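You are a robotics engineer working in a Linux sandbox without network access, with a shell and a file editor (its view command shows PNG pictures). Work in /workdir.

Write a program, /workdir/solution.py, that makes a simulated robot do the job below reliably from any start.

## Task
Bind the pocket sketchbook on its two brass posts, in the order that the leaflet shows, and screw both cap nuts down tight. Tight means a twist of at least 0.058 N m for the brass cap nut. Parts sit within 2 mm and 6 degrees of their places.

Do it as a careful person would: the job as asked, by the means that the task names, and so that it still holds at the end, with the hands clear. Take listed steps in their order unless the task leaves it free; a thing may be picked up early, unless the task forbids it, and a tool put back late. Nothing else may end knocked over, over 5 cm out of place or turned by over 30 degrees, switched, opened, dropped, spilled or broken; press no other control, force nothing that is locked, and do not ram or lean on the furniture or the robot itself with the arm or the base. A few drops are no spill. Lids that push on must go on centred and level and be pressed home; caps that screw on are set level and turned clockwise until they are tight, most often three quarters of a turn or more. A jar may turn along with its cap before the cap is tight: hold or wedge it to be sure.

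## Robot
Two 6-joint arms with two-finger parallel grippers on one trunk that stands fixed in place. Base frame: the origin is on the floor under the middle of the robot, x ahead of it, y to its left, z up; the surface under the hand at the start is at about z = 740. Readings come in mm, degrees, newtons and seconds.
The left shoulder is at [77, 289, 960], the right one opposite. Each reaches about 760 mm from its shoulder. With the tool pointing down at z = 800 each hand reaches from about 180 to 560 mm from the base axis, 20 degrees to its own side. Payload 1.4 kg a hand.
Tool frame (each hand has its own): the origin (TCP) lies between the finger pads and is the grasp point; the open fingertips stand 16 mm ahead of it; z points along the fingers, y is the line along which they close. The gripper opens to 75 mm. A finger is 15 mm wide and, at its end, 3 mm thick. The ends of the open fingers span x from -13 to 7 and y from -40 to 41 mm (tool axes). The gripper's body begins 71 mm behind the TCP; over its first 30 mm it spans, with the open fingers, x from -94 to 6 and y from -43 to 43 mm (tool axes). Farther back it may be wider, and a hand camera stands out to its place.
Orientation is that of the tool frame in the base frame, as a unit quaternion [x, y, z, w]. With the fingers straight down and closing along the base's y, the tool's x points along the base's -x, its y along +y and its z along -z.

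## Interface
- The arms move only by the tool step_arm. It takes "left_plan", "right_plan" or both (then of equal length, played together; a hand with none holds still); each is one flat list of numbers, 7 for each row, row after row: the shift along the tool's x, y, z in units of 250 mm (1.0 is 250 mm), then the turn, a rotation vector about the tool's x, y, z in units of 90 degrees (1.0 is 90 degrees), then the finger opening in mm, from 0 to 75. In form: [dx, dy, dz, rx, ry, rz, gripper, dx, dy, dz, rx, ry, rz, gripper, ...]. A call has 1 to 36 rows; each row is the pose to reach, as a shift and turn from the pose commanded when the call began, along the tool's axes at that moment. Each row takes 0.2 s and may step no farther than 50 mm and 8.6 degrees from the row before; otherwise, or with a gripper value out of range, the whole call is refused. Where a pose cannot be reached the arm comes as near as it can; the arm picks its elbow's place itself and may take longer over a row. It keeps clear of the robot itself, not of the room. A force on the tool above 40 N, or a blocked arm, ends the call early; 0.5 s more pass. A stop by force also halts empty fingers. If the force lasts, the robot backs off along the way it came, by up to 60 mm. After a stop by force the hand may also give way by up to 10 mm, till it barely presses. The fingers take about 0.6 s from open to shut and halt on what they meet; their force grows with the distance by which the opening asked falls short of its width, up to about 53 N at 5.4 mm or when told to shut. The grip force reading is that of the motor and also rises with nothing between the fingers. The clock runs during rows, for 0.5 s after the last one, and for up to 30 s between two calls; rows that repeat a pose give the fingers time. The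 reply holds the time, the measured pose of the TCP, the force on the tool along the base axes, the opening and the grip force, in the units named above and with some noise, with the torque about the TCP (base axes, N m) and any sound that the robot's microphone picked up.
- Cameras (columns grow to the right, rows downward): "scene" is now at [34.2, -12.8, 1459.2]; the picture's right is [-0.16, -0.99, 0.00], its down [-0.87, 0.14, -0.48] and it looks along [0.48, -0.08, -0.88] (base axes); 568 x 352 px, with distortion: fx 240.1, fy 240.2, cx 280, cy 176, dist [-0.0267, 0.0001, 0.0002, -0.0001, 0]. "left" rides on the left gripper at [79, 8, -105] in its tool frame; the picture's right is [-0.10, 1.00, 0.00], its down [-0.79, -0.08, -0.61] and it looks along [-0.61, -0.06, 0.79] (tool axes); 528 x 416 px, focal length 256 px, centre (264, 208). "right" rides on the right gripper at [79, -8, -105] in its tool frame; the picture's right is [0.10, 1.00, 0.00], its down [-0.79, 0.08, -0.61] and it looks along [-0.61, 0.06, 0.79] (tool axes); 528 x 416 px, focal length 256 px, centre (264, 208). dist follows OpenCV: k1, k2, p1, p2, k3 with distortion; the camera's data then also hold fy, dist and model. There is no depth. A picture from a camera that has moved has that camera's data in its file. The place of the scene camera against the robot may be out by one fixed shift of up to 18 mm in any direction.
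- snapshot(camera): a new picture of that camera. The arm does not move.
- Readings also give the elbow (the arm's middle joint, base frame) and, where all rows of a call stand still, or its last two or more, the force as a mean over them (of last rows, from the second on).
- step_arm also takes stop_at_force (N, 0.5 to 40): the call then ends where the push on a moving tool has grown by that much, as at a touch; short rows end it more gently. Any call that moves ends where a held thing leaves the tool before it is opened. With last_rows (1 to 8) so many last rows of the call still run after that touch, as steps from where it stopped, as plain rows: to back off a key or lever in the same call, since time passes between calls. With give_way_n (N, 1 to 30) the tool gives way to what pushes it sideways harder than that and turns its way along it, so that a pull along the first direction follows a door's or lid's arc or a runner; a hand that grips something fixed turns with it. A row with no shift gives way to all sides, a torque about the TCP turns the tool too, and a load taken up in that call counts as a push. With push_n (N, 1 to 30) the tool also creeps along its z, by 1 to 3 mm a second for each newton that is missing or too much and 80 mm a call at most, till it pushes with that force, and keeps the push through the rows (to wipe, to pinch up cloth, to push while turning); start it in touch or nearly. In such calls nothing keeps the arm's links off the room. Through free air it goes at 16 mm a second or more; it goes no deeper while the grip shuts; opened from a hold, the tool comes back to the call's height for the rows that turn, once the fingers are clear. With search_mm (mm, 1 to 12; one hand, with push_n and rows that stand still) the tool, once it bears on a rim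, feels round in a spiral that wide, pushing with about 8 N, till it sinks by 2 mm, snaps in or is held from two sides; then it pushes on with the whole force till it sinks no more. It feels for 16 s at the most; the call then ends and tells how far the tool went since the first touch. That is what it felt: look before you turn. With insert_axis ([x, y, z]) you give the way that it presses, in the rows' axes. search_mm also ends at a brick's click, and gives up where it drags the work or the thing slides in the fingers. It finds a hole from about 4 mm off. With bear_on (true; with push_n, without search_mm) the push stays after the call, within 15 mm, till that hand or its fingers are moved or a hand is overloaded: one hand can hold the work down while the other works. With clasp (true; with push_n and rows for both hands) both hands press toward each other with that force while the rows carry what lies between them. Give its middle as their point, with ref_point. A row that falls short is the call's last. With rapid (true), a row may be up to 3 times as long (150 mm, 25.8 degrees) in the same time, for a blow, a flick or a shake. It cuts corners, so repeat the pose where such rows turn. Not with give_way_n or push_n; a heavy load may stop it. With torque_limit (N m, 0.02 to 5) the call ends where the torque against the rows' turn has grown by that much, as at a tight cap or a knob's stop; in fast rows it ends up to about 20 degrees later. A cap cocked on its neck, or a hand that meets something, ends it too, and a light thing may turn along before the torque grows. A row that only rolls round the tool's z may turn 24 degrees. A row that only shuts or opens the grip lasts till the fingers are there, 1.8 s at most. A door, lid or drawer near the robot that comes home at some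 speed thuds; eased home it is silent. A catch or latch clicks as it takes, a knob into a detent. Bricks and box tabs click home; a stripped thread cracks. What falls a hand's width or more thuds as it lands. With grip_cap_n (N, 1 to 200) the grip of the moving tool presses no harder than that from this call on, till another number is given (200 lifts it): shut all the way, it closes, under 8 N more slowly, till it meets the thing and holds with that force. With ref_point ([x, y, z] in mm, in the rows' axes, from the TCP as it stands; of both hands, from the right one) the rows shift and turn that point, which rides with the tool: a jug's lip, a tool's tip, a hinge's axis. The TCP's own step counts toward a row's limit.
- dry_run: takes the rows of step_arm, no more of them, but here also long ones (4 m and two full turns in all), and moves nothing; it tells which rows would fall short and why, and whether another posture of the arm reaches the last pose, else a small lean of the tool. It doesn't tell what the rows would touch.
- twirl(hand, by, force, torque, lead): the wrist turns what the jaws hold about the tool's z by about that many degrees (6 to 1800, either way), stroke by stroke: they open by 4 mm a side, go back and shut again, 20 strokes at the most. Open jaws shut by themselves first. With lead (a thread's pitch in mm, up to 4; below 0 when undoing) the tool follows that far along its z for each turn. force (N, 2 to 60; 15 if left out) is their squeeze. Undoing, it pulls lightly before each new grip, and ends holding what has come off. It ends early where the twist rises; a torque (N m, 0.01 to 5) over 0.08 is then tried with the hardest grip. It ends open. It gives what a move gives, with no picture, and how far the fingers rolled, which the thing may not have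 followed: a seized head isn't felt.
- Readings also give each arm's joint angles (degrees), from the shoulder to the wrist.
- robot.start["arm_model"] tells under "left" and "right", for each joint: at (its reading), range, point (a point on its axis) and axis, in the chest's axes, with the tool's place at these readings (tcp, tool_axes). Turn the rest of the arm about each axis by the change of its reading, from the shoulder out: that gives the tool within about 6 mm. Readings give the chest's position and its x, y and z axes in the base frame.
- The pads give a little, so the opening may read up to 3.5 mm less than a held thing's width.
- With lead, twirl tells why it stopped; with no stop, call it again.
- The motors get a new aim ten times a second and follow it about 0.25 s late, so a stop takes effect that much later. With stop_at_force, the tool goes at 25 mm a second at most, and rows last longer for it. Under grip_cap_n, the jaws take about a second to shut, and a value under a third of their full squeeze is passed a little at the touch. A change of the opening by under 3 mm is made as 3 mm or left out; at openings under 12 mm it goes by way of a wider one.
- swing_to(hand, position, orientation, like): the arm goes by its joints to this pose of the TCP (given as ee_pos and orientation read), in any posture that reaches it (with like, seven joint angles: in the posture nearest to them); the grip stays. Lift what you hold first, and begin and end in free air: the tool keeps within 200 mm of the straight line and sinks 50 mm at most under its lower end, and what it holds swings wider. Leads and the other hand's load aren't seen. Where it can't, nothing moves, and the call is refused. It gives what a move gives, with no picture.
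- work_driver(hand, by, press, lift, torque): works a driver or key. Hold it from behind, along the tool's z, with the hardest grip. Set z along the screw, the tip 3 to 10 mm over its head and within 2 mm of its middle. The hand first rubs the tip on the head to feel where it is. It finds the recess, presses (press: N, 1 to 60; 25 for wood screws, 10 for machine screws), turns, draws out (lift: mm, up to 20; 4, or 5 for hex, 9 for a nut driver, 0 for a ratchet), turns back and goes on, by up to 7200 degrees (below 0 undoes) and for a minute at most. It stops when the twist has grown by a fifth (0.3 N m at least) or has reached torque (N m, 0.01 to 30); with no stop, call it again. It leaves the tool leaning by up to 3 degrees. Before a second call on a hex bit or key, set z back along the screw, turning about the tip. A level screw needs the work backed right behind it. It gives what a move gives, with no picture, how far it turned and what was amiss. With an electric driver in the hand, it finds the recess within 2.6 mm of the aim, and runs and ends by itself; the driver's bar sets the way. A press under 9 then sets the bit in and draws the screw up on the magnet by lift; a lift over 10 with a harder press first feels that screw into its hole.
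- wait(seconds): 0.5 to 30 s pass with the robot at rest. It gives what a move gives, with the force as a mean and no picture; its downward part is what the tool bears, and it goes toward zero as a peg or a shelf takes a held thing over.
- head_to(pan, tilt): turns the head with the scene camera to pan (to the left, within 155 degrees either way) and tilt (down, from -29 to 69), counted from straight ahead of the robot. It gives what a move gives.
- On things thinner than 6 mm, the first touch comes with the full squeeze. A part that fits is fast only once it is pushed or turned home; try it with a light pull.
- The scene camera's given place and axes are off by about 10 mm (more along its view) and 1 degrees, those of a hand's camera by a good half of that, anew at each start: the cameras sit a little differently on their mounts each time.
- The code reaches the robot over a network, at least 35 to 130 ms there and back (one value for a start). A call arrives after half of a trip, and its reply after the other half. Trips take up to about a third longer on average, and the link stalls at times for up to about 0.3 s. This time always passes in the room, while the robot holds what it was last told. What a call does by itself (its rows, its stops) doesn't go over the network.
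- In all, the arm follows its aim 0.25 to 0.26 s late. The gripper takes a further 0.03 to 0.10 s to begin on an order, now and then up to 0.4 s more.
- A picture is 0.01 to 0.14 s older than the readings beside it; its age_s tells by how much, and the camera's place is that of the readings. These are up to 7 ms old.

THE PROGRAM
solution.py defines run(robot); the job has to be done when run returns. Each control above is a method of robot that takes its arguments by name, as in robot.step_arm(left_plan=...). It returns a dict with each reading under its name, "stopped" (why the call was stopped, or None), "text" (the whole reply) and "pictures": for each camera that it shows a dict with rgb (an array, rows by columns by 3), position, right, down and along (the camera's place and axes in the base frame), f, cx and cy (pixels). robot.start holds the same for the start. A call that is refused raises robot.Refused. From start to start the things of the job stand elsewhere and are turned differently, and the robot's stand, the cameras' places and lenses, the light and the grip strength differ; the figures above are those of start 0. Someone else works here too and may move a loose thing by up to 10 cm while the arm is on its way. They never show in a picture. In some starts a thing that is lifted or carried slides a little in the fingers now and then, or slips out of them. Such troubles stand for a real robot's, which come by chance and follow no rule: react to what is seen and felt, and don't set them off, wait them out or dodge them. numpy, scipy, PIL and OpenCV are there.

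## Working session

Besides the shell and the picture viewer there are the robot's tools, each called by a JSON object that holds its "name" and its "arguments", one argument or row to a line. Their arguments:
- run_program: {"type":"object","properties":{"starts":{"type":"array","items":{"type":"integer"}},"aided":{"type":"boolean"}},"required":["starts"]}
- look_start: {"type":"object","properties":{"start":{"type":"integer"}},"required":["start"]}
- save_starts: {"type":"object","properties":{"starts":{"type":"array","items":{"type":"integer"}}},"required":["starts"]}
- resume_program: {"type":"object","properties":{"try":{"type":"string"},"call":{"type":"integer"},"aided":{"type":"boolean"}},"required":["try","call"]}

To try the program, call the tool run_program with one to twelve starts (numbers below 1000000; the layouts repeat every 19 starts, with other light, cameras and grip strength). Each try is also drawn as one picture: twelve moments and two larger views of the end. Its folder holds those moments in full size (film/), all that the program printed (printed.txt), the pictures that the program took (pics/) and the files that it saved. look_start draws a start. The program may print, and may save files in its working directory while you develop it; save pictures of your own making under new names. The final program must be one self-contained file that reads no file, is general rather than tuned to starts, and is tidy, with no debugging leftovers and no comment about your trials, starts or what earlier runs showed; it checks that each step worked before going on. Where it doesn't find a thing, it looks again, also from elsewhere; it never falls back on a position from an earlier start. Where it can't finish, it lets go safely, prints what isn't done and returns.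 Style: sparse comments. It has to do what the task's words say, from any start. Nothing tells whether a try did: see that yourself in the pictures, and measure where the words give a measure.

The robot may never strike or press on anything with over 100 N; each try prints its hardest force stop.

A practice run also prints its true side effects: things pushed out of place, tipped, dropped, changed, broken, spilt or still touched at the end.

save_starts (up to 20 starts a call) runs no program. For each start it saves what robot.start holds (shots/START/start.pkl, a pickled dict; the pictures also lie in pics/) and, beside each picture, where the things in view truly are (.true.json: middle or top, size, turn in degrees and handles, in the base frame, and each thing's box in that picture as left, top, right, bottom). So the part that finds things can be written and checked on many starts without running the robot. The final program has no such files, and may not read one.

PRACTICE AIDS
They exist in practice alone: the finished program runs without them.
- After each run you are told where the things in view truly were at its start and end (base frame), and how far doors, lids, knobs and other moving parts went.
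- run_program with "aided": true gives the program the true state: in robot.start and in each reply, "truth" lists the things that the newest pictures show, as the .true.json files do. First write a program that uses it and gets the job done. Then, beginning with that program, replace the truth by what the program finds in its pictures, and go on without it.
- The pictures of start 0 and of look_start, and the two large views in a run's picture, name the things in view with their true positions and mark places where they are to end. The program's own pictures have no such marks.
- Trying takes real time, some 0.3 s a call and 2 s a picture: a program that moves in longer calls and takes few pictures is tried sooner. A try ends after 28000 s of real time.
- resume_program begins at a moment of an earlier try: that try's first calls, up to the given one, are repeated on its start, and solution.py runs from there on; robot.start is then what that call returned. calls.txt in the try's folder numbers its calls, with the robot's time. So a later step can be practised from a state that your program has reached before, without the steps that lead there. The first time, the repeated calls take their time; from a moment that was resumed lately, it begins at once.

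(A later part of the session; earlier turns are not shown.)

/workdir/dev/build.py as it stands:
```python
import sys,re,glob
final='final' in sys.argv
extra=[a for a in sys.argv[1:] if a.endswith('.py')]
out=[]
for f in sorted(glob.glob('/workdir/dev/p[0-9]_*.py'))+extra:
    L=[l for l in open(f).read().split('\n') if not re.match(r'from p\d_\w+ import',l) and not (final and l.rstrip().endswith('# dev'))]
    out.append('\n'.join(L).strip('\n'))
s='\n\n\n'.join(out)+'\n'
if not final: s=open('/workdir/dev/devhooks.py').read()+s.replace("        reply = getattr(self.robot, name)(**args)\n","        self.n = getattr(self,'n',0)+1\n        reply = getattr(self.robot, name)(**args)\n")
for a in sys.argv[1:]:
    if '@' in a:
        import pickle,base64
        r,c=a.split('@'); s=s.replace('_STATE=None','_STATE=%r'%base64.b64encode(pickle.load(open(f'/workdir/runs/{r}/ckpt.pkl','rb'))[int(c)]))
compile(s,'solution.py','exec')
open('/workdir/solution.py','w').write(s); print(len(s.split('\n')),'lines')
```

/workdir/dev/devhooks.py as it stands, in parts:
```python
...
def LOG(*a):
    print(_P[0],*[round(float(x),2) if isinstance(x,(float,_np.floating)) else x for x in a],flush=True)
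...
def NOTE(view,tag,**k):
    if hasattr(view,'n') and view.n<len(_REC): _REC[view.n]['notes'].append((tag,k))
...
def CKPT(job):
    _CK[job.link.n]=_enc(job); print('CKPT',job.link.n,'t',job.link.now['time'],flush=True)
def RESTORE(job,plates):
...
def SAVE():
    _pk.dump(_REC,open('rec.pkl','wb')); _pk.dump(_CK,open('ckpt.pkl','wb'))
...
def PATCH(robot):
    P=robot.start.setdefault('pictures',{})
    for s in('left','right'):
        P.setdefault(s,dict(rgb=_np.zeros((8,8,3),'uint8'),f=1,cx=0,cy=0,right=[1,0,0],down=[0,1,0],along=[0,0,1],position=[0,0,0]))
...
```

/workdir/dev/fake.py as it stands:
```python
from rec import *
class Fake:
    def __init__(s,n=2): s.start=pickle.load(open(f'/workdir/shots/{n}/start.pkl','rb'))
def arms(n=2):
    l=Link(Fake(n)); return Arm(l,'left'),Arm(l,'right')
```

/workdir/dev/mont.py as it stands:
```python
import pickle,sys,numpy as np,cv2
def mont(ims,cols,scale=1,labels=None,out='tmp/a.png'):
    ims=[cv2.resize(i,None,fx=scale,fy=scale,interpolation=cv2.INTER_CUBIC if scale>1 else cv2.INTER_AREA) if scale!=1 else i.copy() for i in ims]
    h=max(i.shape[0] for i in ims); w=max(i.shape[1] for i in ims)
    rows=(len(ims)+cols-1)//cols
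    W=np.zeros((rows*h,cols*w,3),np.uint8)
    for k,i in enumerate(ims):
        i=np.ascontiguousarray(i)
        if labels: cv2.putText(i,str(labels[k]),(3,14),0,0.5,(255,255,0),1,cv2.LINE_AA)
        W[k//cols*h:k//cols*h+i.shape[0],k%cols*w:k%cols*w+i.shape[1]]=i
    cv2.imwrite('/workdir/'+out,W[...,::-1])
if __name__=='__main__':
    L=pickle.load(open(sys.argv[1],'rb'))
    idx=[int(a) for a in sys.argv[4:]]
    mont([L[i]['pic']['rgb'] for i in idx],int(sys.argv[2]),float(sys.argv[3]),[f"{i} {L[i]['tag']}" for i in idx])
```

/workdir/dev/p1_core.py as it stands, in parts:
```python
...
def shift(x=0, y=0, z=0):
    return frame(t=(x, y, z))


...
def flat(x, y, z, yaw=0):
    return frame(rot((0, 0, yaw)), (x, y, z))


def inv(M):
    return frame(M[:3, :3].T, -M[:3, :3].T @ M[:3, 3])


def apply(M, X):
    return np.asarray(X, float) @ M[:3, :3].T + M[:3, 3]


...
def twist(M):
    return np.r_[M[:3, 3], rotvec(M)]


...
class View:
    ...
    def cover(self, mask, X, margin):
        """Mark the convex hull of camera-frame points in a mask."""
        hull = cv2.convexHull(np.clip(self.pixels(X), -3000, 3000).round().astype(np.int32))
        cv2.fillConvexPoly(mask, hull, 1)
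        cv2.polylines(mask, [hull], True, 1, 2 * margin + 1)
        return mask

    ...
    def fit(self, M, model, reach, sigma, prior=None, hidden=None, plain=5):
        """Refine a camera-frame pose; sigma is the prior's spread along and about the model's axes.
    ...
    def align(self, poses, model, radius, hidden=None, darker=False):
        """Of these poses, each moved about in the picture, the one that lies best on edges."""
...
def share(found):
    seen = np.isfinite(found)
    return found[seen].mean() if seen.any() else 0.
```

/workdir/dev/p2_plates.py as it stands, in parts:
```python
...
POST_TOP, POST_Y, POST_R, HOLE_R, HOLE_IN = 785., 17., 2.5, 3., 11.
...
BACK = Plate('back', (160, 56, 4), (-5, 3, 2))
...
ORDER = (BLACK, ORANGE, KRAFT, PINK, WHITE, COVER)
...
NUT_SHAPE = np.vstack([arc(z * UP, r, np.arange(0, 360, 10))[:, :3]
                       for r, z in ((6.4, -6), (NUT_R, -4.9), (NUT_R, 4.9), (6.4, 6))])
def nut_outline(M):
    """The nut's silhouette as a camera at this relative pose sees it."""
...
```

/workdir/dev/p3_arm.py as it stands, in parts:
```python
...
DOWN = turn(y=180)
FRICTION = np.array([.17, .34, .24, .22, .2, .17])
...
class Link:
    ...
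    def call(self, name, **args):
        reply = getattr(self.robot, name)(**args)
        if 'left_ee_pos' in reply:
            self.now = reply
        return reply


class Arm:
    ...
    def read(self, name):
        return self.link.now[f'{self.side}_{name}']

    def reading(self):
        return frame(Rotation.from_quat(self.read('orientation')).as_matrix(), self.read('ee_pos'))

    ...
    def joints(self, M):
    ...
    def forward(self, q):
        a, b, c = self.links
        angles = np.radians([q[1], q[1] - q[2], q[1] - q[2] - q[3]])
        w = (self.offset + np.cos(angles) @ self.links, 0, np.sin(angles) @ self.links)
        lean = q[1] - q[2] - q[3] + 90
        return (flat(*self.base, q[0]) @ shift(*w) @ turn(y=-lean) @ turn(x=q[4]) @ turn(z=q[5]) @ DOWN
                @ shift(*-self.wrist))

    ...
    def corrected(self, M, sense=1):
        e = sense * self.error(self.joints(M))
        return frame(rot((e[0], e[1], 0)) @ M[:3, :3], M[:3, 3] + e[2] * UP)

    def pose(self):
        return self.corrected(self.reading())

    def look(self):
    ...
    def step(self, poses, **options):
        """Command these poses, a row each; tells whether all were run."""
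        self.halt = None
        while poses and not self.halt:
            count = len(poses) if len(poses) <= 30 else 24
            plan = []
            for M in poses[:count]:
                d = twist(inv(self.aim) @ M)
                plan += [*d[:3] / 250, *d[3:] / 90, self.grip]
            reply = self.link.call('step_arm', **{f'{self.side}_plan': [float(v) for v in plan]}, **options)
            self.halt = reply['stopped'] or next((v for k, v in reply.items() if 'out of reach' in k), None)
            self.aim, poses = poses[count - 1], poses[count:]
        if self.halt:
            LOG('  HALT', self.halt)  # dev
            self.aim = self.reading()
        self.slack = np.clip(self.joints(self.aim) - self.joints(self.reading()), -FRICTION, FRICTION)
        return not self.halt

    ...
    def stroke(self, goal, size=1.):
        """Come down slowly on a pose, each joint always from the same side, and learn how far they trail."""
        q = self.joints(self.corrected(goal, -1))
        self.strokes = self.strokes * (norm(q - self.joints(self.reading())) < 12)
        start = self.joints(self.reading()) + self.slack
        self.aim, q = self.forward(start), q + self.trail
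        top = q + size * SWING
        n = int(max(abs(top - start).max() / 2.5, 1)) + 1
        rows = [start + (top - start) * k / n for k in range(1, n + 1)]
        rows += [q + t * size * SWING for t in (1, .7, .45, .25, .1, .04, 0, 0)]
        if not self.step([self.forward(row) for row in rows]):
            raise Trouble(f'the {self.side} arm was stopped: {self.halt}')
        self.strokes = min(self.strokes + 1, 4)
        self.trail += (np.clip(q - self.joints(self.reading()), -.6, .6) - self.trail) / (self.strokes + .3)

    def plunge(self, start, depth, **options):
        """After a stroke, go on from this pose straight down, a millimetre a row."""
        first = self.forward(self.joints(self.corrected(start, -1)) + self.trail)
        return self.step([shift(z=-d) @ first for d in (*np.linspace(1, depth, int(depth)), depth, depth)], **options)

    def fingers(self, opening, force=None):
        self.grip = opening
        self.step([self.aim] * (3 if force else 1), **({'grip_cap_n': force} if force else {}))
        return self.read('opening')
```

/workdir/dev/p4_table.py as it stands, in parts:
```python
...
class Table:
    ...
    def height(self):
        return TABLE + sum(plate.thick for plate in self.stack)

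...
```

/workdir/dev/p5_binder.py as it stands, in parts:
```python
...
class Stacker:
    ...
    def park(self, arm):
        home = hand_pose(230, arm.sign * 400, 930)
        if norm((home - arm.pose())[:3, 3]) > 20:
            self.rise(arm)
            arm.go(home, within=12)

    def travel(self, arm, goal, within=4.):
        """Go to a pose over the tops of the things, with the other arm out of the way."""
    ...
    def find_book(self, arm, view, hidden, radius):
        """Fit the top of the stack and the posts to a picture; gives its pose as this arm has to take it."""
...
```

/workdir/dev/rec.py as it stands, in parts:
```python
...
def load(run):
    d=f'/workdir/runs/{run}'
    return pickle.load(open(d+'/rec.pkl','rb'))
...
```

{"name": "resume_program", "arguments": {
  "try": "015_start2",
  "call": 218
}}

```text
start 2: the program ran to its end; ended at 398 s after 26 calls; force stops 0; side effects: pocket nut1 is still touched; picture: runs/017_start2/film.png
truly, at the start (base frame, mm): sketchbook back middle [397.0, 15.0, 762.0], turned 14.0 degrees; black page block middle [481.0, -365.0, 759.0], turned 0.0 degrees; orange divider middle [481.0, 310.0, 756.0], turned 9.0 degrees; kraft page block middle [462.0, 393.0, 759.0], turned 9.0 degrees; pink divider middle [486.0, -280.0, 756.0], turned 0.0 degrees; white page block middle [484.0, -195.0, 759.0], turned 180.0 degrees; painted cover middle [491.0, 226.0, 757.0], turned 9.0 degrees; brass cap nut middle [370.0, 283.0, 752.0], turned 169.0 degrees; brass cap nut middle [352.0, -369.0, 752.0], turned -145.0 degrees; pages board middle [452.0, -280.0, 747.0], turned -90.0 degrees; cover board middle [448.0, 305.0, 747.0], turned -81.0 degrees
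truly, at the end (base frame, mm): sketchbook back middle [396.0, 14.0, 762.0], turned 13.0 degrees; black page block middle [395.0, 13.0, 748.0], turned 13.0 degrees; orange divider middle [400.0, 14.0, 753.0], turned 13.0 degrees; kraft page block middle [395.0, 12.0, 759.0], turned 12.0 degrees; white page block middle [394.0, 15.0, 769.0], turned 14.0 degrees; painted cover middle [396.0, 13.0, 775.0], turned 13.0 degrees; brass cap nut middle [371.0, 281.0, 781.0], turned 170.0 degrees; brass cap nut middle [403.0, -327.0, 752.0], turned -147.0 degrees; cover board middle [448.0, 305.0, 747.0], turned -81.0 degrees; pages board middle [452.0, -280.0, 747.0], turned -90.0 degrees; binding leaflet middle [743.0, 38.0, 873.0], turned -88.0 degrees
p0 c221 nut 0.9 [371.68 283.49 747.23] [369.62 283.36 752.  ]
p1 c223 nut 0.96 [369.74 282.53 752.2 ] [370.72 282.31 752.  ]
p2 c225 nut 0.92 [368.63 282.19 753.49] [370.87 282.18 752.  ]
p3 c227 down [ 1.77 -0.52 11.6 ] [0.0, 1.3, 2.0]
p3 c227 width 14.8
p6 c233 nut 0.9 [ 352.53 -369.19  750.12] [ 351.96 -369.1   752.  ]
p7 c235 nut 0.06 [ 355.04 -362.77  755.08] [ 351.77 -369.27  752.  ]
p8 c238 nut 0.21 [ 361.16 -366.61  754.09] [ 356.69 -362.35  752.  ]
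p9 c240 down [ 1.37 -0.24 11.22] [0.0, 0.9, 1.9]
p9 c240 width 0.0
CKPT 244 t 398.3
```

```bash
cd /workdir && python3 dev/rec.py 017_start2 4 3.0 200,80,330,230 0-7
```

```text
(no output)
```

View /workdir/tmp/a.png

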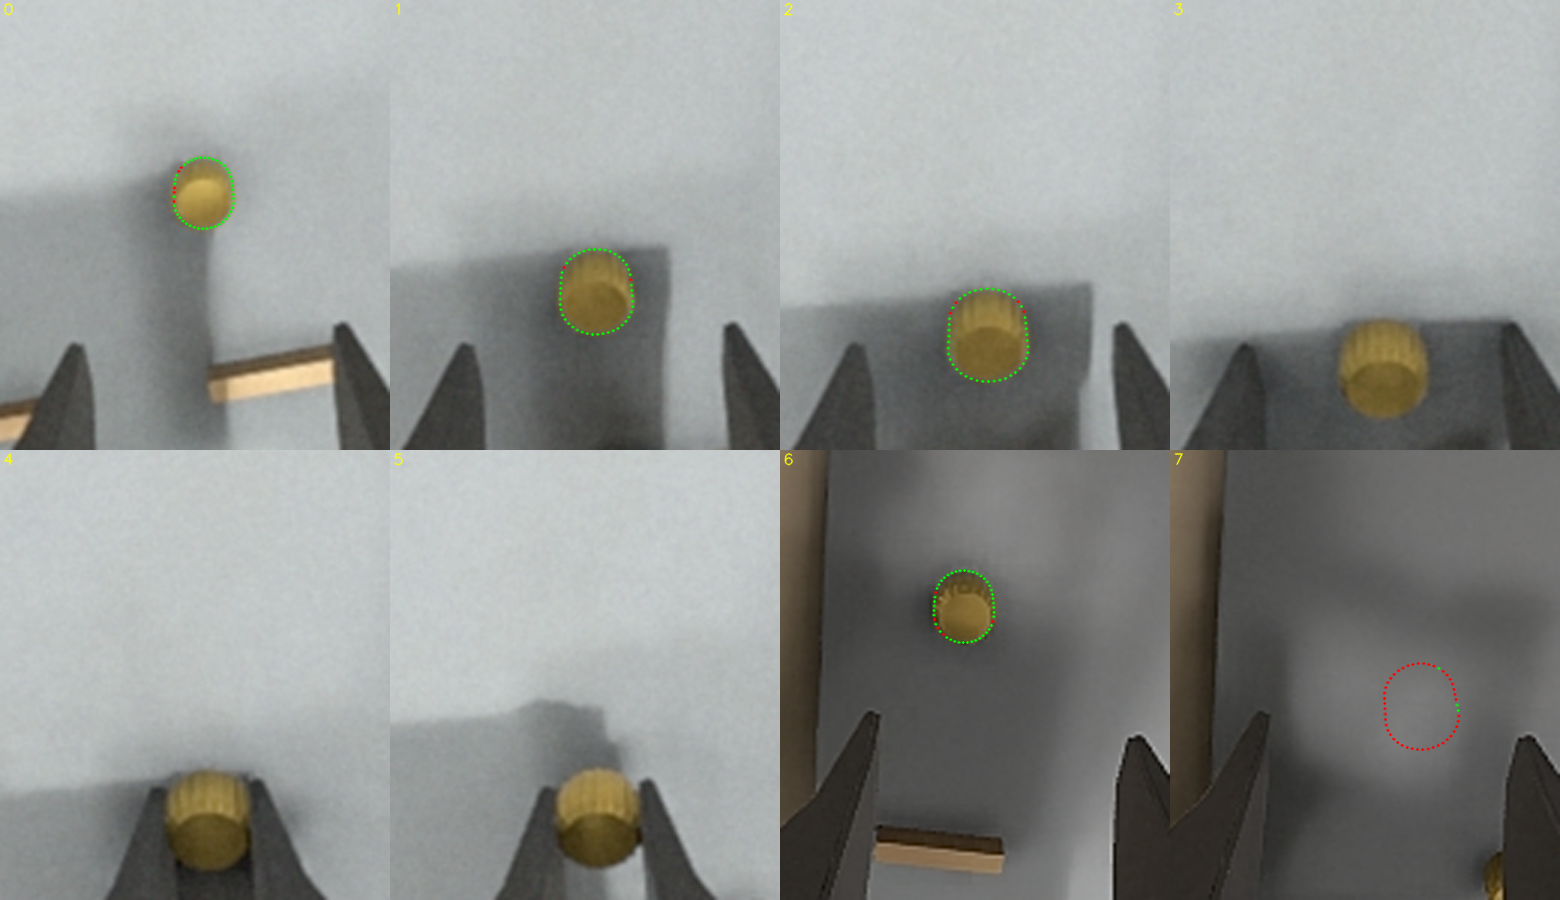

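```bash
cd /workdir && tail -3 runs/017_start2/calls.txt; cat > dev/x_nut2.py <<'E'
def show(r):
    print({k:v for k,v in r.items() if k not in('pictures','truth','text') and not any(s in k for s in('elbow','joint','chest','head','orient'))})
def nuts(r):
    return [(t['centre'],t['yaw'],t['tilt']) for t in r.get('truth',[]) if 'nut' in t['name'] or 'back' in t['name']]
def run(robot):
    PATCH(robot); job=Stacker(robot)
    try:
        RESTORE(job,(BACK,)+ORDER)
        T=job.table; arm=job.arms[0]; job.park(job.arms[1])
        v=arm.look()
        M=inv(arm.eye)@shift(1.7,0,11.6)@DOWN
        M=v.align([M],nut_outline(M),6)
        M,f=v.fit(M,nut_outline,3,(3,1,.3,.3,.3,.1),plain=3)
        NOTE(v,'nut',M=M,rows=nut_outline(M),found=f); H=arm.eye@M; LOG('held',share(f),H[:3,3])
        book=T.book(); yaw=-30
        def over(gap,x=0):
            P=apply(book,(x,POST_Y,POST_TOP-T.height()+gap+6))
            return flat(*P,yaw)@DOWN@shift(*-H[:3,3])
        job.travel(arm,over(35)); v=arm.look(); book=job.find_book(arm,v,v.cover(v.hidden.copy(),apply(M,NUT_SHAPE),2),24)
        for gap in (12,4,4):
            arm.stroke(over(gap)); v=arm.look(); book=job.find_book(arm,v,v.cover(v.hidden.copy(),apply(M,NUT_SHAPE),2),8)
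            LOG('miss',twist(inv(over(gap))@arm.pose()))
        arm.plunge(over(4),10)
        LOG('plunged',twist(inv(over(0))@arm.pose()),arm.read('wrist_force'))
        arm.look(); LOG(nuts(job.link.now))
        CKPT(job)
        for i in range(3):
            r=job.link.call('twirl',hand='left',by=720,force=15,torque=.07,lead=.7)
            print(r['text']); 
            LOG('after',twist(inv(over(0))@arm.pose()),arm.read('wrist_force'))
            arm.look(); LOG(nuts(job.link.now))
    finally: SAVE()
E
python3 dev/build.py dev/x_nut2.py 017_start2@244
```

```text
242 396.0 s snapshot
243 398.3 s step_arm
244 398.4 s snapshot
1265 lines
```

{"name": "resume_program", "arguments": {
  "try": "017_start2",
  "call": 244,
  "aided": true
}}

```text
start 2: the program ran to its end; ended at 496 s after 20 calls; force stops 0; side effects: pocket back is still touched; pocket nut1 is still touched; picture: runs/018_start2/film.png
truly, at the start (base frame, mm): sketchbook back middle [397.0, 15.0, 762.0], turned 14.0 degrees; black page block middle [481.0, -365.0, 759.0], turned 0.0 degrees; orange divider middle [481.0, 310.0, 756.0], turned 9.0 degrees; kraft page block middle [462.0, 393.0, 759.0], turned 9.0 degrees; pink divider middle [486.0, -280.0, 756.0], turned 0.0 degrees; white page block middle [484.0, -195.0, 759.0], turned 180.0 degrees; painted cover middle [491.0, 226.0, 757.0], turned 9.0 degrees; brass cap nut middle [370.0, 283.0, 752.0], turned 169.0 degrees; brass cap nut middle [352.0, -369.0, 752.0], turned -145.0 degrees; pages board middle [452.0, -280.0, 747.0], turned -90.0 degrees; cover board middle [448.0, 305.0, 747.0], turned -81.0 degrees
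truly, at the end (base frame, mm): sketchbook back middle [396.0, 20.0, 762.0], turned 10.0 degrees; black page block middle [395.0, 19.0, 748.0], turned 9.0 degrees; orange divider middle [401.0, 19.0, 753.0], turned 9.0 degrees; kraft page block middle [395.0, 18.0, 759.0], turned 8.0 degrees; pink divider middle [401.0, 19.0, 764.0], turned 9.0 degrees; white page block middle [395.0, 21.0, 770.0], turned 10.0 degrees; painted cover middle [397.0, 19.0, 776.0], turned 9.0 degrees; brass cap nut middle [325.0, 25.0, 788.0], turned 21.0 degrees; brass cap nut middle [403.0, -327.0, 752.0], turned -147.0 degrees; pages board middle [452.0, -280.0, 747.0], turned -90.0 degrees; cover board middle [448.0, 305.0, 747.0], turned -81.0 degrees; binding leaflet middle [743.0, 38.0, 873.0], turned -88.0 degrees
, 0.0, 959.9]
chest axes: [[1.0, 0.0, 0.0], [0.0, 1.0, 0.0], [0.0, 0.0, 1.0]]
head pan, tilt: [-6.0, 50.7]
fingers rolled: 123.0
strokes: 5
stopped: the arm has no room for the strokes
p5 c258 after [  4.3   -6.99   7.43   2.61   0.34 142.88] [1.4, -0.9, 0.6]
p6 c260 [([396.0, 14.0, 762.0], 14.0, 0), ([324.0, 14.0, 788.0], 21.0, 0), ([403.0, -327.0, 752.0], -147.0, 0)]
time: 493.5
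left_ee_pos: [322.1, 0.0, 798.8]
left_orientation: [0.991, 0.136, 0.014, 0.01]
left_wrist_force: [0.1, -0.1, 0.0]
left_mean force: [0.34, -0.72, 0.36]
left_torque: [-0.03, -0.03, 0.03]
left_opening: 42.6
left_finger_force: 14.9
left_joint angles: [55.2, 33.5, 0.0, 104.6, 40.1, 90.8, -109.1]
left_elbow: [155.0, 164.0, 1179.9]
right_ee_pos: [228.7, -400.8, 930.7]
right_orientation: [0.003, 0.999, 0.032, 0.013]
right_wrist_force: [-0.5, 0.4, 0.1]
right_mean force: [-0.03, -0.04, -0.04]
right_torque: [-0.02, 0.05, -0.02]
right_opening: 0.0
right_finger_force: 32.2
right_joint angles: [-28.3, -6.6, 0.0, 121.9, 65.0, 86.0, -28.0]
right_elbow: [51.2, -295.1, 1222.1]
chest position: [-0.1, 0.0, 959.9]
chest axes: [[1.0, 0.0, 0.0], [0.0, 1.0, 0.0], [0.0, 0.0, 1.0]]
head pan, tilt: [-6.0, 50.7]
fingers rolled: 0.0
strokes: 0
stopped: the grip shut on nothing
p6 c260 after [ -1.74  -6.05   7.67   1.48  -0.42 134.35] [0.1, -0.1, 0.0]
p7 c262 [([396.0, 20.0, 762.0], 10.0, 0), ([325.0, 25.0, 788.0], 20.0, 0), ([403.0, -327.0, 752.0], -147.0, 0)]
time: 495.7
left_ee_pos: [322.0, 0.3, 798.8]
left_orientation: [0.991, 0.136, 0.014, 0.01]
left_wrist_force: [-0.7, -0.2, 0.1]
left_mean force: [0.24, -0.41, -0.17]
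left_torque: [-0.12, -0.04, 0.04]
left_opening: 42.6
left_finger_force: 18.1
left_joint angles: [55.2, 33.5, 0.0, 104.6, 40.2, 90.8, -109.1]
left_elbow: [155.0, 164.0, 1179.9]
right_ee_pos: [228.7, -400.9, 930.7]
right_orientation: [0.003, 0.999, 0.032, 0.013]
right_wrist_force: [0.5, -0.7, 0.6]
right_mean force: [0.08, 0.01, -0.1]
right_torque: [0.03, 0.0, 0.03]
right_opening: 0.0
right_finger_force: 32.0
right_joint angles: [-28.3, -6.6, 0.0, 121.9, 65.0, 86.0, -28.0]
right_elbow: [51.2, -295.1, 1222.1]
chest position: [-0.1, 0.0, 959.9]
chest axes: [[1.0, 0.0, 0.0], [0.0, 1.0, 0.0], [0.0, 0.0, 1.0]]
head pan, tilt: [-6.0, 50.7]
fingers rolled: 0.0
strokes: 0
stopped: the jaws are shut, and hold nothing
p7 c262 after [ -1.5   -5.84   7.67   1.48  -0.42 134.35] [-0.7, -0.2, 0.1]
p8 c264 [([396.0, 20.0, 762.0], 10.0, 0), ([325.0, 25.0, 788.0], 21.0, 0), ([403.0, -327.0, 752.0], -147.0, 0)]
```

```bash
cd /workdir && grep -v "^right\|chest\|head\|elbow" runs/018_start2/printed.txt | head -32 | cut -c1-220; python3 dev/rec.py 018_start2 4 2.0 160,40,360,260 1-8
```

```text
p0 c247 held 1.0 [ 1.5  -0.16 11.6 ]
p1 c250 book 0.87 5 [-0.87 -1.17 -0.09 -1.81 -0.4   0.41]
p1 c250   level left [1.7  0.75] 0.6 had [-0.03  1.85  1.18]
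p2 c252 book 0.7 1 [-0.57 -0.24  2.36  0.94  0.62 -0.16]
p2 c252   level left [-0.8  -0.79] -2.62 had [0.86 2.18 1.5 ]
p2 c252 miss [ 0.17  0.81  1.81  0.06 -0.92  0.15]
p3 c254 book 0.67 1 [ 0.25 -0.22  1.21  0.41  0.25  0.  ]
p3 c254   level left [-0.35 -0.32] -1.31 had [0.46 1.77 0.38]
p3 c254 miss [-0.11 -0.37  0.94 -0.22 -0.11  0.02]
p4 c256 book 0.7 1 [-0.05 -0.03  1.    0.23  0.21 -0.02]
p4 c256   level left [-0.18 -0.25] -1.06 had [0.43 1.75 0.25]
p4 c256 miss [ 0.09  0.08  0.5   0.05  0.23 -0.09]
p4 c256 plunged [-0.39 -0.71  3.03  0.22 -0.06  0.01] [0.1, 0.6, 2.2]
p5 c258 [([396.0, 13.0, 762.0], 14.0, 0), ([325.0, 14.0, 788.0], 141.0, 0), ([403.0, -327.0, 752.0], -147.0, 0)]
CKPT 258 t 419.3
time: 445.3
left_ee_pos: [316.4, 2.2, 799.0]
left_orientation: [0.998, 0.062, 0.009, 0.002]
left_wrist_force: [1.4, -0.9, 0.6]
left_torque: [0.01, 0.08, 0.02]
left_opening: 15.1
left_finger_force: 14.1
left_joint angles: [55.3, 32.2, 0.0, 106.6, 40.5, 90.7, -117.7]
fingers rolled: 123.0
strokes: 5
stopped: the arm has no room for the strokes
p5 c258 after [  4.3   -6.99   7.43   2.61   0.34 142.88] [1.4, -0.9, 0.6]
p6 c260 [([396.0, 14.0, 762.0], 14.0, 0), ([324.0, 14.0, 788.0], 21.0, 0), ([403.0, -327.0, 752.0], -147.0, 0)]
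time: 493.5
left_ee_pos: [322.1, 0.0, 798.8]
left_orientation: [0.991, 0.136, 0.014, 0.01]
left_wrist_force: [0.1, -0.1, 0.0]
```

View /workdir/tmp/a.png

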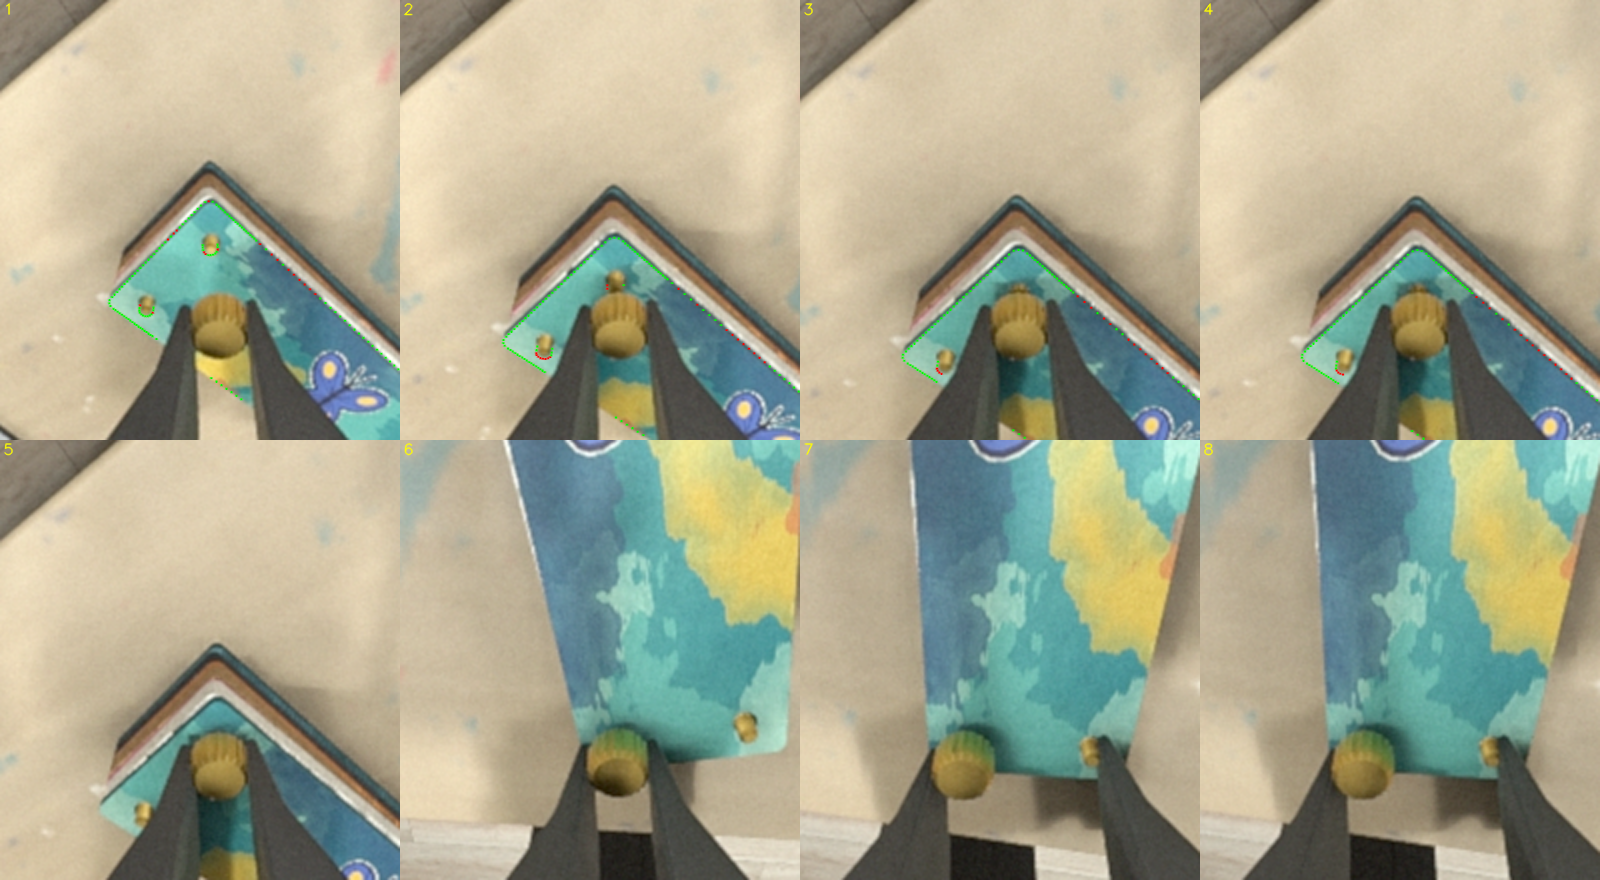

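```bash
cd /workdir && cat > dev/x_nut3.py <<'E'
def nuts(r):
    return [(t['centre'],t['yaw'],t['tilt']) for t in r.get('truth',[]) if ('nut' in t['name'] and t['centre'][2]>770) or 'back' in t['name']]
def run(robot):
    PATCH(robot); job=Stacker(robot)
    try:
        RESTORE(job,(BACK,)+ORDER)
        T=job.table; arm=job.arms[0]
        H=np.array([1.5,-.16,11.6]); P=apply(arm.pose(),H)
        print({k:v for k,v in job.link.now.items() if k.startswith('left')})
        def at(yaw,H=(0,0,11.6),dz=0): return flat(*P,yaw)@shift(z=dz)@DOWN@shift(*-np.array(H))
        def sweep(a,b,H=(0,0,11.6),dz=0,step=8,**o):
            n=int(abs(b-a)/step)+1
            arm.aim=arm.reading()
            return arm.step([arm.corrected(at(y,H,dz),-1) for y in list(np.linspace(a,b,n+1)[1:])+[b]],**o)
        def see(tag):
            v=arm.look(); M=inv(v.pose)@flat(*P)
            M=v.align([M],nut_outline(M),14)
            M,f=v.fit(M,nut_outline,3,(3,3,1,.3,.3,.1),plain=3)
            NOTE(v,'nut',M=M,rows=nut_outline(M),found=f)
            LOG(tag,share(f),'in tool',(arm.eye@M)[:3,3],'world',(v.pose@M)[:3,3]-P,nuts(job.link.now))
        sweep(-30,-110,H,-3); LOG('turned',arm.read('wrist_force'),arm.read('torque'))
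        arm.fingers(26.); see('end')
        for i in range(16):
            sweep(-110 if i==0 else -100,10)
            if i<2: see('start')
            arm.fingers(0.,15)
            sweep(10,-100,dz=-3); LOG('turned',arm.read('opening'),arm.read('wrist_force'),arm.read('torque'),arm.joints(arm.aim)-arm.joints(arm.reading()))
            arm.fingers(26.)
            if i%2==0 : see('end')
            CKPT(job)
    finally: SAVE()
E
python3 dev/build.py dev/x_nut3.py 018_start2@258
```

```text
1264 lines
```

{"name": "resume_program", "arguments": {
  "try": "018_start2",
  "call": 258,
  "aided": true
}}

```text
start 2: the program ran to its end; ended at 586 s after 77 calls; force stops 0; side effects: none; picture: runs/019_start2/film.png
truly, at the start (base frame, mm): sketchbook back middle [397.0, 15.0, 762.0], turned 14.0 degrees; black page block middle [481.0, -365.0, 759.0], turned 0.0 degrees; orange divider middle [481.0, 310.0, 756.0], turned 9.0 degrees; kraft page block middle [462.0, 393.0, 759.0], turned 9.0 degrees; pink divider middle [486.0, -280.0, 756.0], turned 0.0 degrees; white page block middle [484.0, -195.0, 759.0], turned 180.0 degrees; painted cover middle [491.0, 226.0, 757.0], turned 9.0 degrees; brass cap nut middle [370.0, 283.0, 752.0], turned 169.0 degrees; brass cap nut middle [352.0, -369.0, 752.0], turned -145.0 degrees; pages board middle [452.0, -280.0, 747.0], turned -90.0 degrees; cover board middle [448.0, 305.0, 747.0], turned -81.0 degrees
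truly, at the end (base frame, mm): sketchbook back middle [397.0, 9.0, 762.0], turned 12.0 degrees; black page block middle [396.0, 8.0, 748.0], turned 11.0 degrees; orange divider middle [402.0, 9.0, 753.0], turned 11.0 degrees; kraft page block middle [396.0, 7.0, 759.0], turned 10.0 degrees; pink divider middle [401.0, 8.0, 764.0], turned 10.0 degrees; white page block middle [395.0, 8.0, 770.0], turned 12.0 degrees; painted cover middle [397.0, 9.0, 776.0], turned 12.0 degrees; brass cap nut middle [326.0, 12.0, 784.0], turned 149.0 degrees; brass cap nut middle [403.0, -327.0, 752.0], turned -147.0 degrees; cover board middle [448.0, 305.0, 747.0], turned -81.0 degrees; pages board middle [452.0, -280.0, 747.0], turned -90.0 degrees; binding leaflet middle [743.0, 38.0, 873.0], turned -88.0 degrees
-0.04, 0.09, 0.01] [-0.32  0.02  0.38 -0.52  0.33 -0.2 ]
p4 c277 end 0.92 in tool [-0.93 -0.48  8.5 ] world [ 0.16 -0.91 -0.11] [([396.0, 14.0, 762.0], 13.0, 0), ([325.0, 14.0, 788.0], 110.0, 0)]
CKPT 277 t 454.1
p4 c277 turned 14.8 [-1.2, 0.5, 1.2] [-0.05, -0.05, 0.09] [-0.39  0.01  0.63 -0.67  0.32 -0.44]
CKPT 281 t 464.3
p4 c277 turned 14.8 [-3.1, 5.5, 0.8] [0.01, -0.06, 0.08] [-0.35  0.1   0.73 -0.7  -0.02 -0.32]
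p5 c286 end 0.94 in tool [-1.26 -0.68 10.41] world [ 1.8  -2.19 -0.1 ] [([397.0, 13.0, 762.0], 14.0, 0), ([326.0, 13.0, 787.0], -105.0, 0)]
CKPT 286 t 474.4
p5 c286 turned 14.8 [4.8, -4.1, -0.3] [0.0, 0.11, 0.05] [-0.41  0.01  0.26 -0.33 -0.13  0.07]
CKPT 290 t 484.6
p5 c286 turned 15.1 [1.3, -0.4, 0.9] [0.1, -0.04, 0.03] [-0.66  0.1   0.53 -0.4  -0.25 -0.25]
p6 c295 end 0.92 in tool [-5.34 -0.04  9.29] world [ 3.66 -2.77  0.33] [([400.0, 11.0, 762.0], 13.0, 0), ([329.0, 12.0, 787.0], 39.0, 0)]
CKPT 295 t 494.6
p6 c295 turned 14.8 [0.1, 2.6, 0.9] [-0.07, 0.07, 0.07] [-0.52 -0.15 -0.05 -0.07 -0.26 -0.31]
CKPT 299 t 504.7
p6 c295 turned 15.1 [1.6, -1.0, 2.1] [-0.02, 0.11, 0.05] [-0.54 -0.23  0.38 -0.46 -0.15 -0.45]
p7 c304 end 0.92 in tool [-2.61  1.28 11.61] world [ 2.79 -2.12 -0.38] [([398.0, 14.0, 762.0], 15.0, 0), ([327.0, 12.0, 786.0], -176.0, 0)]
CKPT 304 t 514.6
p7 c304 turned 14.8 [2.2, -1.5, 0.4] [-0.01, 0.14, 0.03] [-0.47  0.14  0.18  0.1  -0.15 -0.35]
CKPT 308 t 525.2
p7 c304 turned 15.1 [1.4, -0.6, -0.4] [0.05, 0.03, 0.03] [-0.53  0.07  0.59 -0.41 -0.84 -0.28]
p8 c313 end 0.88 in tool [-3.38  1.83  9.96] world [ 4.74 -2.33  0.26] [([400.0, 10.0, 762.0], 13.0, 0), ([329.0, 11.0, 786.0], -29.0, 0)]
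CKPT 313 t 535.2
p8 c313 turned 14.8 [-0.8, 3.0, -1.0] [0.0, -0.04, 0.04] [-0.62  0.1   0.38 -0.14 -0.38 -0.2 ]
CKPT 317 t 545.3
p8 c313 turned 14.8 [2.1, -1.0, 0.4] [0.0, 0.03, 0.0] [-0.39 -0.1   0.53 -0.5  -0.38 -0.11]
p9 c322 end 0.77 in tool [-2.46  0.22 11.26] world [ 3.48 -2.04 -0.44] [([399.0, 10.0, 762.0], 13.0, 0), ([328.0, 11.0, 785.0], 115.0, 0)]
CKPT 322 t 555.6
p9 c322 turned 15.1 [-0.4, -0.8, -0.6] [0.0, 0.02, 0.02] [-0.46  0.35  0.52 -0.15 -0.15 -0.78]
CKPT 326 t 565.7
p9 c322 turned 14.8 [2.1, -0.6, 1.0] [-0.04, -0.01, 0.05] [-0.24  0.06  0.86 -0.91 -0.37 -0.74]
p10 c331 end 0.77 in tool [-2.64  0.03 11.21] world [ 2.04 -2.24 -1.27] [([397.0, 9.0, 762.0], 12.0, 0), ([326.0, 12.0, 785.0], -100.0, 0)]
CKPT 331 t 575.7
p10 c331 turned 15.1 [1.5, -2.3, 0.9] [0.06, 0.0, 0.02] [-0.25  0.22  0.85 -0.85 -0.36 -0.58]
CKPT 335 t 585.8
```

```bash
cd /workdir && head -12 runs/019_start2/printed.txt | cut -c1-900; cat > dev/x_nut4.py <<'E'
def nuts(r):
    return [(t['centre'],t['yaw']) for t in r.get('truth',[]) if ('nut' in t['name'] and t['centre'][2]>770) or 'back' in t['name'] or 'painted' in t['name']]
def run(robot):
    PATCH(robot); job=Stacker(robot)
    try:
        RESTORE(job,(BACK,)+ORDER)
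        T=job.table; arm=job.arms[0]
        P=apply(arm.pose(),(-1.5,0,11.6))
        def at(yaw,H=(0,0,11.6),dz=0): return flat(*P,yaw)@shift(z=dz)@DOWN@shift(*-np.array(H))
        def sweep(a,b,H=(0,0,11.6),dz=0,step=8,**o):
            n=int(abs(b-a)/step)+1
            arm.aim=arm.reading()
            return arm.step([arm.corrected(at(y,H,dz),-1) for y in list(np.linspace(a,b,n+1)[1:])+[b]],**o)
        def tq(n=5):
            L=[]
            for k in range(n):
                arm.step([arm.aim]); L.append(np.r_[arm.read('torque'),arm.read('wrist_force')])
            return np.mean(L,0),np.std(L,0)[2], (arm.joints(arm.aim)-arm.joints(arm.reading()))[5]
        for i in range(5):
            sweep(-100,10)
            arm.fingers(0.,15)
            for a,b in((10,-45),(-45,-100)):
                sweep(a,b,dz=-3); arm.look(); LOG('turned',arm.read('opening'),*tq(),nuts(job.link.now))
            arm.fingers(26.)
            CKPT(job)
    finally: SAVE()
E
python3 dev/build.py dev/x_nut4.py 019_start2@335
```

```text
{'left_ee_pos': [323.8, 5.1, 800.2], 'left_orientation': [0.26, 0.966, -0.002, 0.016], 'left_wrist_force': [-0.1, 0.6, 2.9], 'left_torque': [0.11, 0.02, 0.02], 'left_opening': 14.6, 'left_finger_force': 19.8, 'left_joint angles': [46.7, 43.9, 0.0, 85.4, 49.1, 90.8, 16.7], 'left_elbow': [199.0, 152.0, 1150.1]}
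 turned [1.6, -2.0, 5.0] [0.02, 0.07, 0.04]
p0 c261 end 0.9 in tool [ 2.88 -0.68  8.89] world [ 0.33 -1.06  1.42] [([396.0, 13.0, 762.0], 14.0, 0), ([325.0, 13.0, 788.0], 71.0, 0)]
p1 c263 start 0.92 in tool [-1.27  1.37  5.66] world [-0.38  1.81  1.63] [([396.0, 13.0, 762.0], 14.0, 0), ([325.0, 13.0, 788.0], 71.0, 0)]
p1 c263 turned 14.8 [1.4, -1.5, 2.0] [-0.04, 0.01, 0.08] [-0.39  0.31  0.32 -0.29  0.44 -0.86]
p2 c267 end 0.88 in tool [-2.38 -0.35  6.87] world [-0.17 -0.73  0.52] [([396.0, 14.0, 762.0], 14.0, 0), ([325.0, 14.0, 788.0], -36.0, 0)]
CKPT 267 t 434.0
p3 c269 start 0.92 in tool [-3.4   0.76  6.83] world [0.43 2.17 1.47] [([396.0, 14.0, 762.0], 14.0, 0), ([325.0, 14.0, 788.0], -36.0, 0)]
p3 c269 turned 15.1 [1.3, -0.6, 1.7] [0.01, 0.05, 0.04] [-0.26 -0.08  0.17 -0.08  0.18 -0.73]
CKPT 272 t 444.1
p3 c269 turned 14.8 [0.9, -1.4, 1.3] [-0.04, 0.09, 0.01] [-0.32  0.02  0.38 -0.52  0.33 -0.2 ]
p4 c277 end 0.92 in tool [-0.93 -0.48  8.5 ] world [ 0.16 -0.91 -0.11] [([396.0, 14.0, 762.0], 13.0, 0), ([325.0, 14.0, 788.0], 110.0, 0)]
1259 lines
```

{"name": "resume_program", "arguments": {
  "try": "019_start2",
  "call": 335,
  "aided": true
}}

```text
start 2: the program crashed; ended at 597 s after 10 calls; force stops 0; side effects: pocket cover is still touched; pocket nut1 is still touched; picture: runs/020_start2/film.png
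truly, at the start (base frame, mm): sketchbook back middle [397.0, 15.0, 762.0], turned 14.0 degrees; black page block middle [481.0, -365.0, 759.0], turned 0.0 degrees; orange divider middle [481.0, 310.0, 756.0], turned 9.0 degrees; kraft page block middle [462.0, 393.0, 759.0], turned 9.0 degrees; pink divider middle [486.0, -280.0, 756.0], turned 0.0 degrees; white page block middle [484.0, -195.0, 759.0], turned 180.0 degrees; painted cover middle [491.0, 226.0, 757.0], turned 9.0 degrees; brass cap nut middle [370.0, 283.0, 752.0], turned 169.0 degrees; brass cap nut middle [352.0, -369.0, 752.0], turned -145.0 degrees; pages board middle [452.0, -280.0, 747.0], turned -90.0 degrees; cover board middle [448.0, 305.0, 747.0], turned -81.0 degrees
truly, at the end (base frame, mm): sketchbook back middle [398.0, 9.0, 762.0], turned 11.0 degrees; black page block middle [396.0, 8.0, 748.0], turned 11.0 degrees; orange divider middle [402.0, 9.0, 753.0], turned 11.0 degrees; kraft page block middle [396.0, 7.0, 759.0], turned 10.0 degrees; pink divider middle [402.0, 8.0, 764.0], turned 10.0 degrees; white page block middle [396.0, 9.0, 770.0], turned 11.0 degrees; painted cover middle [398.0, 9.0, 776.0], turned 12.0 degrees; brass cap nut middle [327.0, 13.0, 784.0], turned 97.0 degrees; brass cap nut middle [403.0, -327.0, 752.0], turned -147.0 degrees; pages board middle [452.0, -280.0, 747.0], turned -90.0 degrees; cover board middle [448.0, 305.0, 747.0], turned -81.0 degrees; binding leaflet middle [743.0, 38.0, 873.0], turned -88.0 degrees
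p0 c339 turned 14.8 [-0.02  0.03  0.06 -1.06  1.94  0.28] 0.02 -0.51 [([398.0, 9.0, 762.0], 11.0), ([398.0, 9.0, 776.0], 12.0), ([327.0, 13.0, 784.0], 97.0)]
Traceback (most recent call last):
  File "solution.py", line 1255, in run
    sweep(a,b,dz=-3); arm.look(); LOG('turned',arm.read('opening'),*tq(),nuts(job.link.now))
    ~~~~~^^^^^^^^^^^
  File "solution.py", line 1245, in sweep
    return arm.step([arm.corrected(at(y,H,dz),-1) for y in list(np.linspace(a,b,n+1)[1:])+[b]],**o)
           ~~~~~~~~^^^^^^^^^^^^^^^^^^^^^^^^^^^^^^^^^^^^^^^^^^^^^^^^^^^^^^^^^^^^^^^^^^^^^^^^^^^^^^^^
  File "solution.py", line 677, in step
    reply = self.link.call('step_arm', **{f'{self.side}_plan': [float(v) for v in plan]}, **options)
  File "solution.py", line 540, in call
    reply = getattr(self.robot, name)(**args)
Refused: row 1 steps farther than a row can; nothing moved
```

```bash
cd /workdir && cat dev/x_fric.py; tail -30 runs/011_start2/printed.txt | cut -c1-200; grep -n "self.aim" runs/007_start2/solution.py runs/011_start2/solution.py
```

```text
def run(robot):
    import pickle
    link=Link(robot); a=Arm(link,'right'); b=Arm(link,'left'); L=[]
    rng=np.random.default_rng(0)
    b.go(hand_pose(230,400,930)); a.calibrate()
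    a.go(hand_pose(360,5,810,14,12))
    C=a.forward(a.joints(a.reading())+a.slack)
    cur=[C]
    v=a.look(); M=settle(v,BACK,flat(397,15,744,14)@shift(-BACK.mid),30)[1]; W=[v.pose@M]
    def do(tag,P):
        a.step(P,cur[0]); cur[0]=P[-1]
        v=a.look(); M=inv(v.pose)@W[0]
        for r in (6,3): M,f=v.fit(M,lambda M:np.vstack([BACK.outline,posts(41)(M)]),r,(5,5,5,1,1,1),plain=3)
        W[0]=v.pose@M
        L.append((tag,P[-1].copy(),a.reading(),inv(a.eye@M),share(f),a.read('joint angles')))
    off=np.array([.9,1.2,-1,1.2,.7,.7])
    for tag,ts,pl in (('fast',(1,1,0,0),(6,6)),('mid',(1,1,.6,.25,0,0),(2,4,6,6)),('slow',(1,1,.7,.45,.25,.1,.04,0,0),(1,2,3,4,5,6,6))):
        for k in range(9):
            G=shift(*rng.normal(0,.7,2))@C; q=a.joints(G)
            do(tag,[a.forward(q+t*off) for t in ts])
            do(tag+'P',[shift(z=-z)@G for z in pl])
    pickle.dump(L,open('fric.pkl','wb'))
p0 c2 calibrate right 0.99 [ 6.19 -4.43 -0.99 -0.01 -0.1   0.05]
```

```bash
cd /workdir && python3 - <<'E'
import sys; sys.path.insert(0,'dev')
from fake import *
L=pickle.load(open('runs/011_start2/fric.pkl','rb')); a=arms(2)[1]
for i,(tag,C,Rd,M,s,j) in enumerate(L):
    if i%6<2: print(tag,a.joints(C)-a.joints(Rd),(C-Rd)[:3,3])
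E
```

```text
fast [-0.23 -0.47  0.25  0.05 -0.09 -0.18] [-0.65 -3.38 -4.41]
fastP [-0.23 -0.28  0.15 -0.   -0.21 -0.16] [ 0.45 -2.68 -2.61]
fast [-0.37 -0.43  0.29  0.03 -0.08 -0.16] [-0.02 -4.12 -4.31]
fastP [-0.37 -0.33  0.38 -0.2  -0.14 -0.25] [ 0.58 -3.72 -3.91]
fast [-0.33 -0.2   0.28  0.26 -0.23 -0.06] [-0.06 -4.54 -2.61]
fastP [-0.34 -0.33 -0.09  0.34 -0.21 -0.05] [ 1.04 -3.44 -2.01]
mid [-0.16 -0.61 -0.01  0.21 -0.33 -0.  ] [-0.15 -3.26 -4.41]
midP [-0.02 -0.57 -0.36  0.44 -0.33 -0.  ] [-0.05 -1.66 -2.71]
mid [-0.22 -0.37  0.07  0.24 -0.18 -0.29] [-0.2  -3.02 -3.01]
midP [-0.26 -0.47 -0.02  0.23 -0.17 -0.26] [ 0.2  -3.02 -3.31]
mid [-0.12 -0.26  0.4  -0.07 -0.24 -0.15] [-0.84 -3.03 -3.51]
midP [-0.18 -0.41  0.17 -0.17 -0.22 -0.08] [ 0.36 -2.33 -3.61]
slow [-0.18 -0.16  0.01  0.08 -0.37 -0.29] [ 1.11 -2.08 -1.21]
slowP [-0.21 -0.21  0.13  0.09 -0.21 -0.06] [ 0.31 -2.68 -2.01]
slow [-0.24 -0.41 -0.19  0.37 -0.24 -0.26] [ 0.71 -2.64 -2.21]
slowP [-0.14 -0.5  -0.37  0.47 -0.25 -0.24] [ 0.51 -1.84 -2.11]
slow [-0.25 -0.44 -0.15  0.38 -0.16 -0.15] [ 0.33 -2.87 -2.61]
slowP [-0.28 -0.4  -0.08  0.35 -0.16 -0.12] [ 0.33 -3.17 -2.61]
```

```bash
cd /workdir && python3 - <<'E'
s=open('dev/p3_arm.py').read()
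s=s.replace("self.slack = np.clip(self.joints(self.aim) - self.joints(self.reading()), -FRICTION, FRICTION)","self.slack = np.clip(self.joints(self.aim) - self.joints(self.reading()), -2.2 * FRICTION, 2.2 * FRICTION)")
s=s.replace("""        start = self.joints(self.reading()) + self.slack
        self.aim, q = self.forward(start), q + self.trail
""","""        start, q = self.joints(self.aim), q + self.trail
""")
s=s.replace("np.clip(q - self.joints(self.reading()), -.6, .6)","np.clip(q - self.joints(self.reading()), -.9, .9)")
open('dev/p3_arm.py','w').write(s)
s=open('dev/x_nut4.py').read()
s=s.replace("step=8","step=7").replace("            arm.aim=arm.reading()\n","")
open('dev/x_nut4.py','w').write(s)
E
python3 dev/build.py dev/x_nut4.py 019_start2@335
```

```text
1257 lines
```

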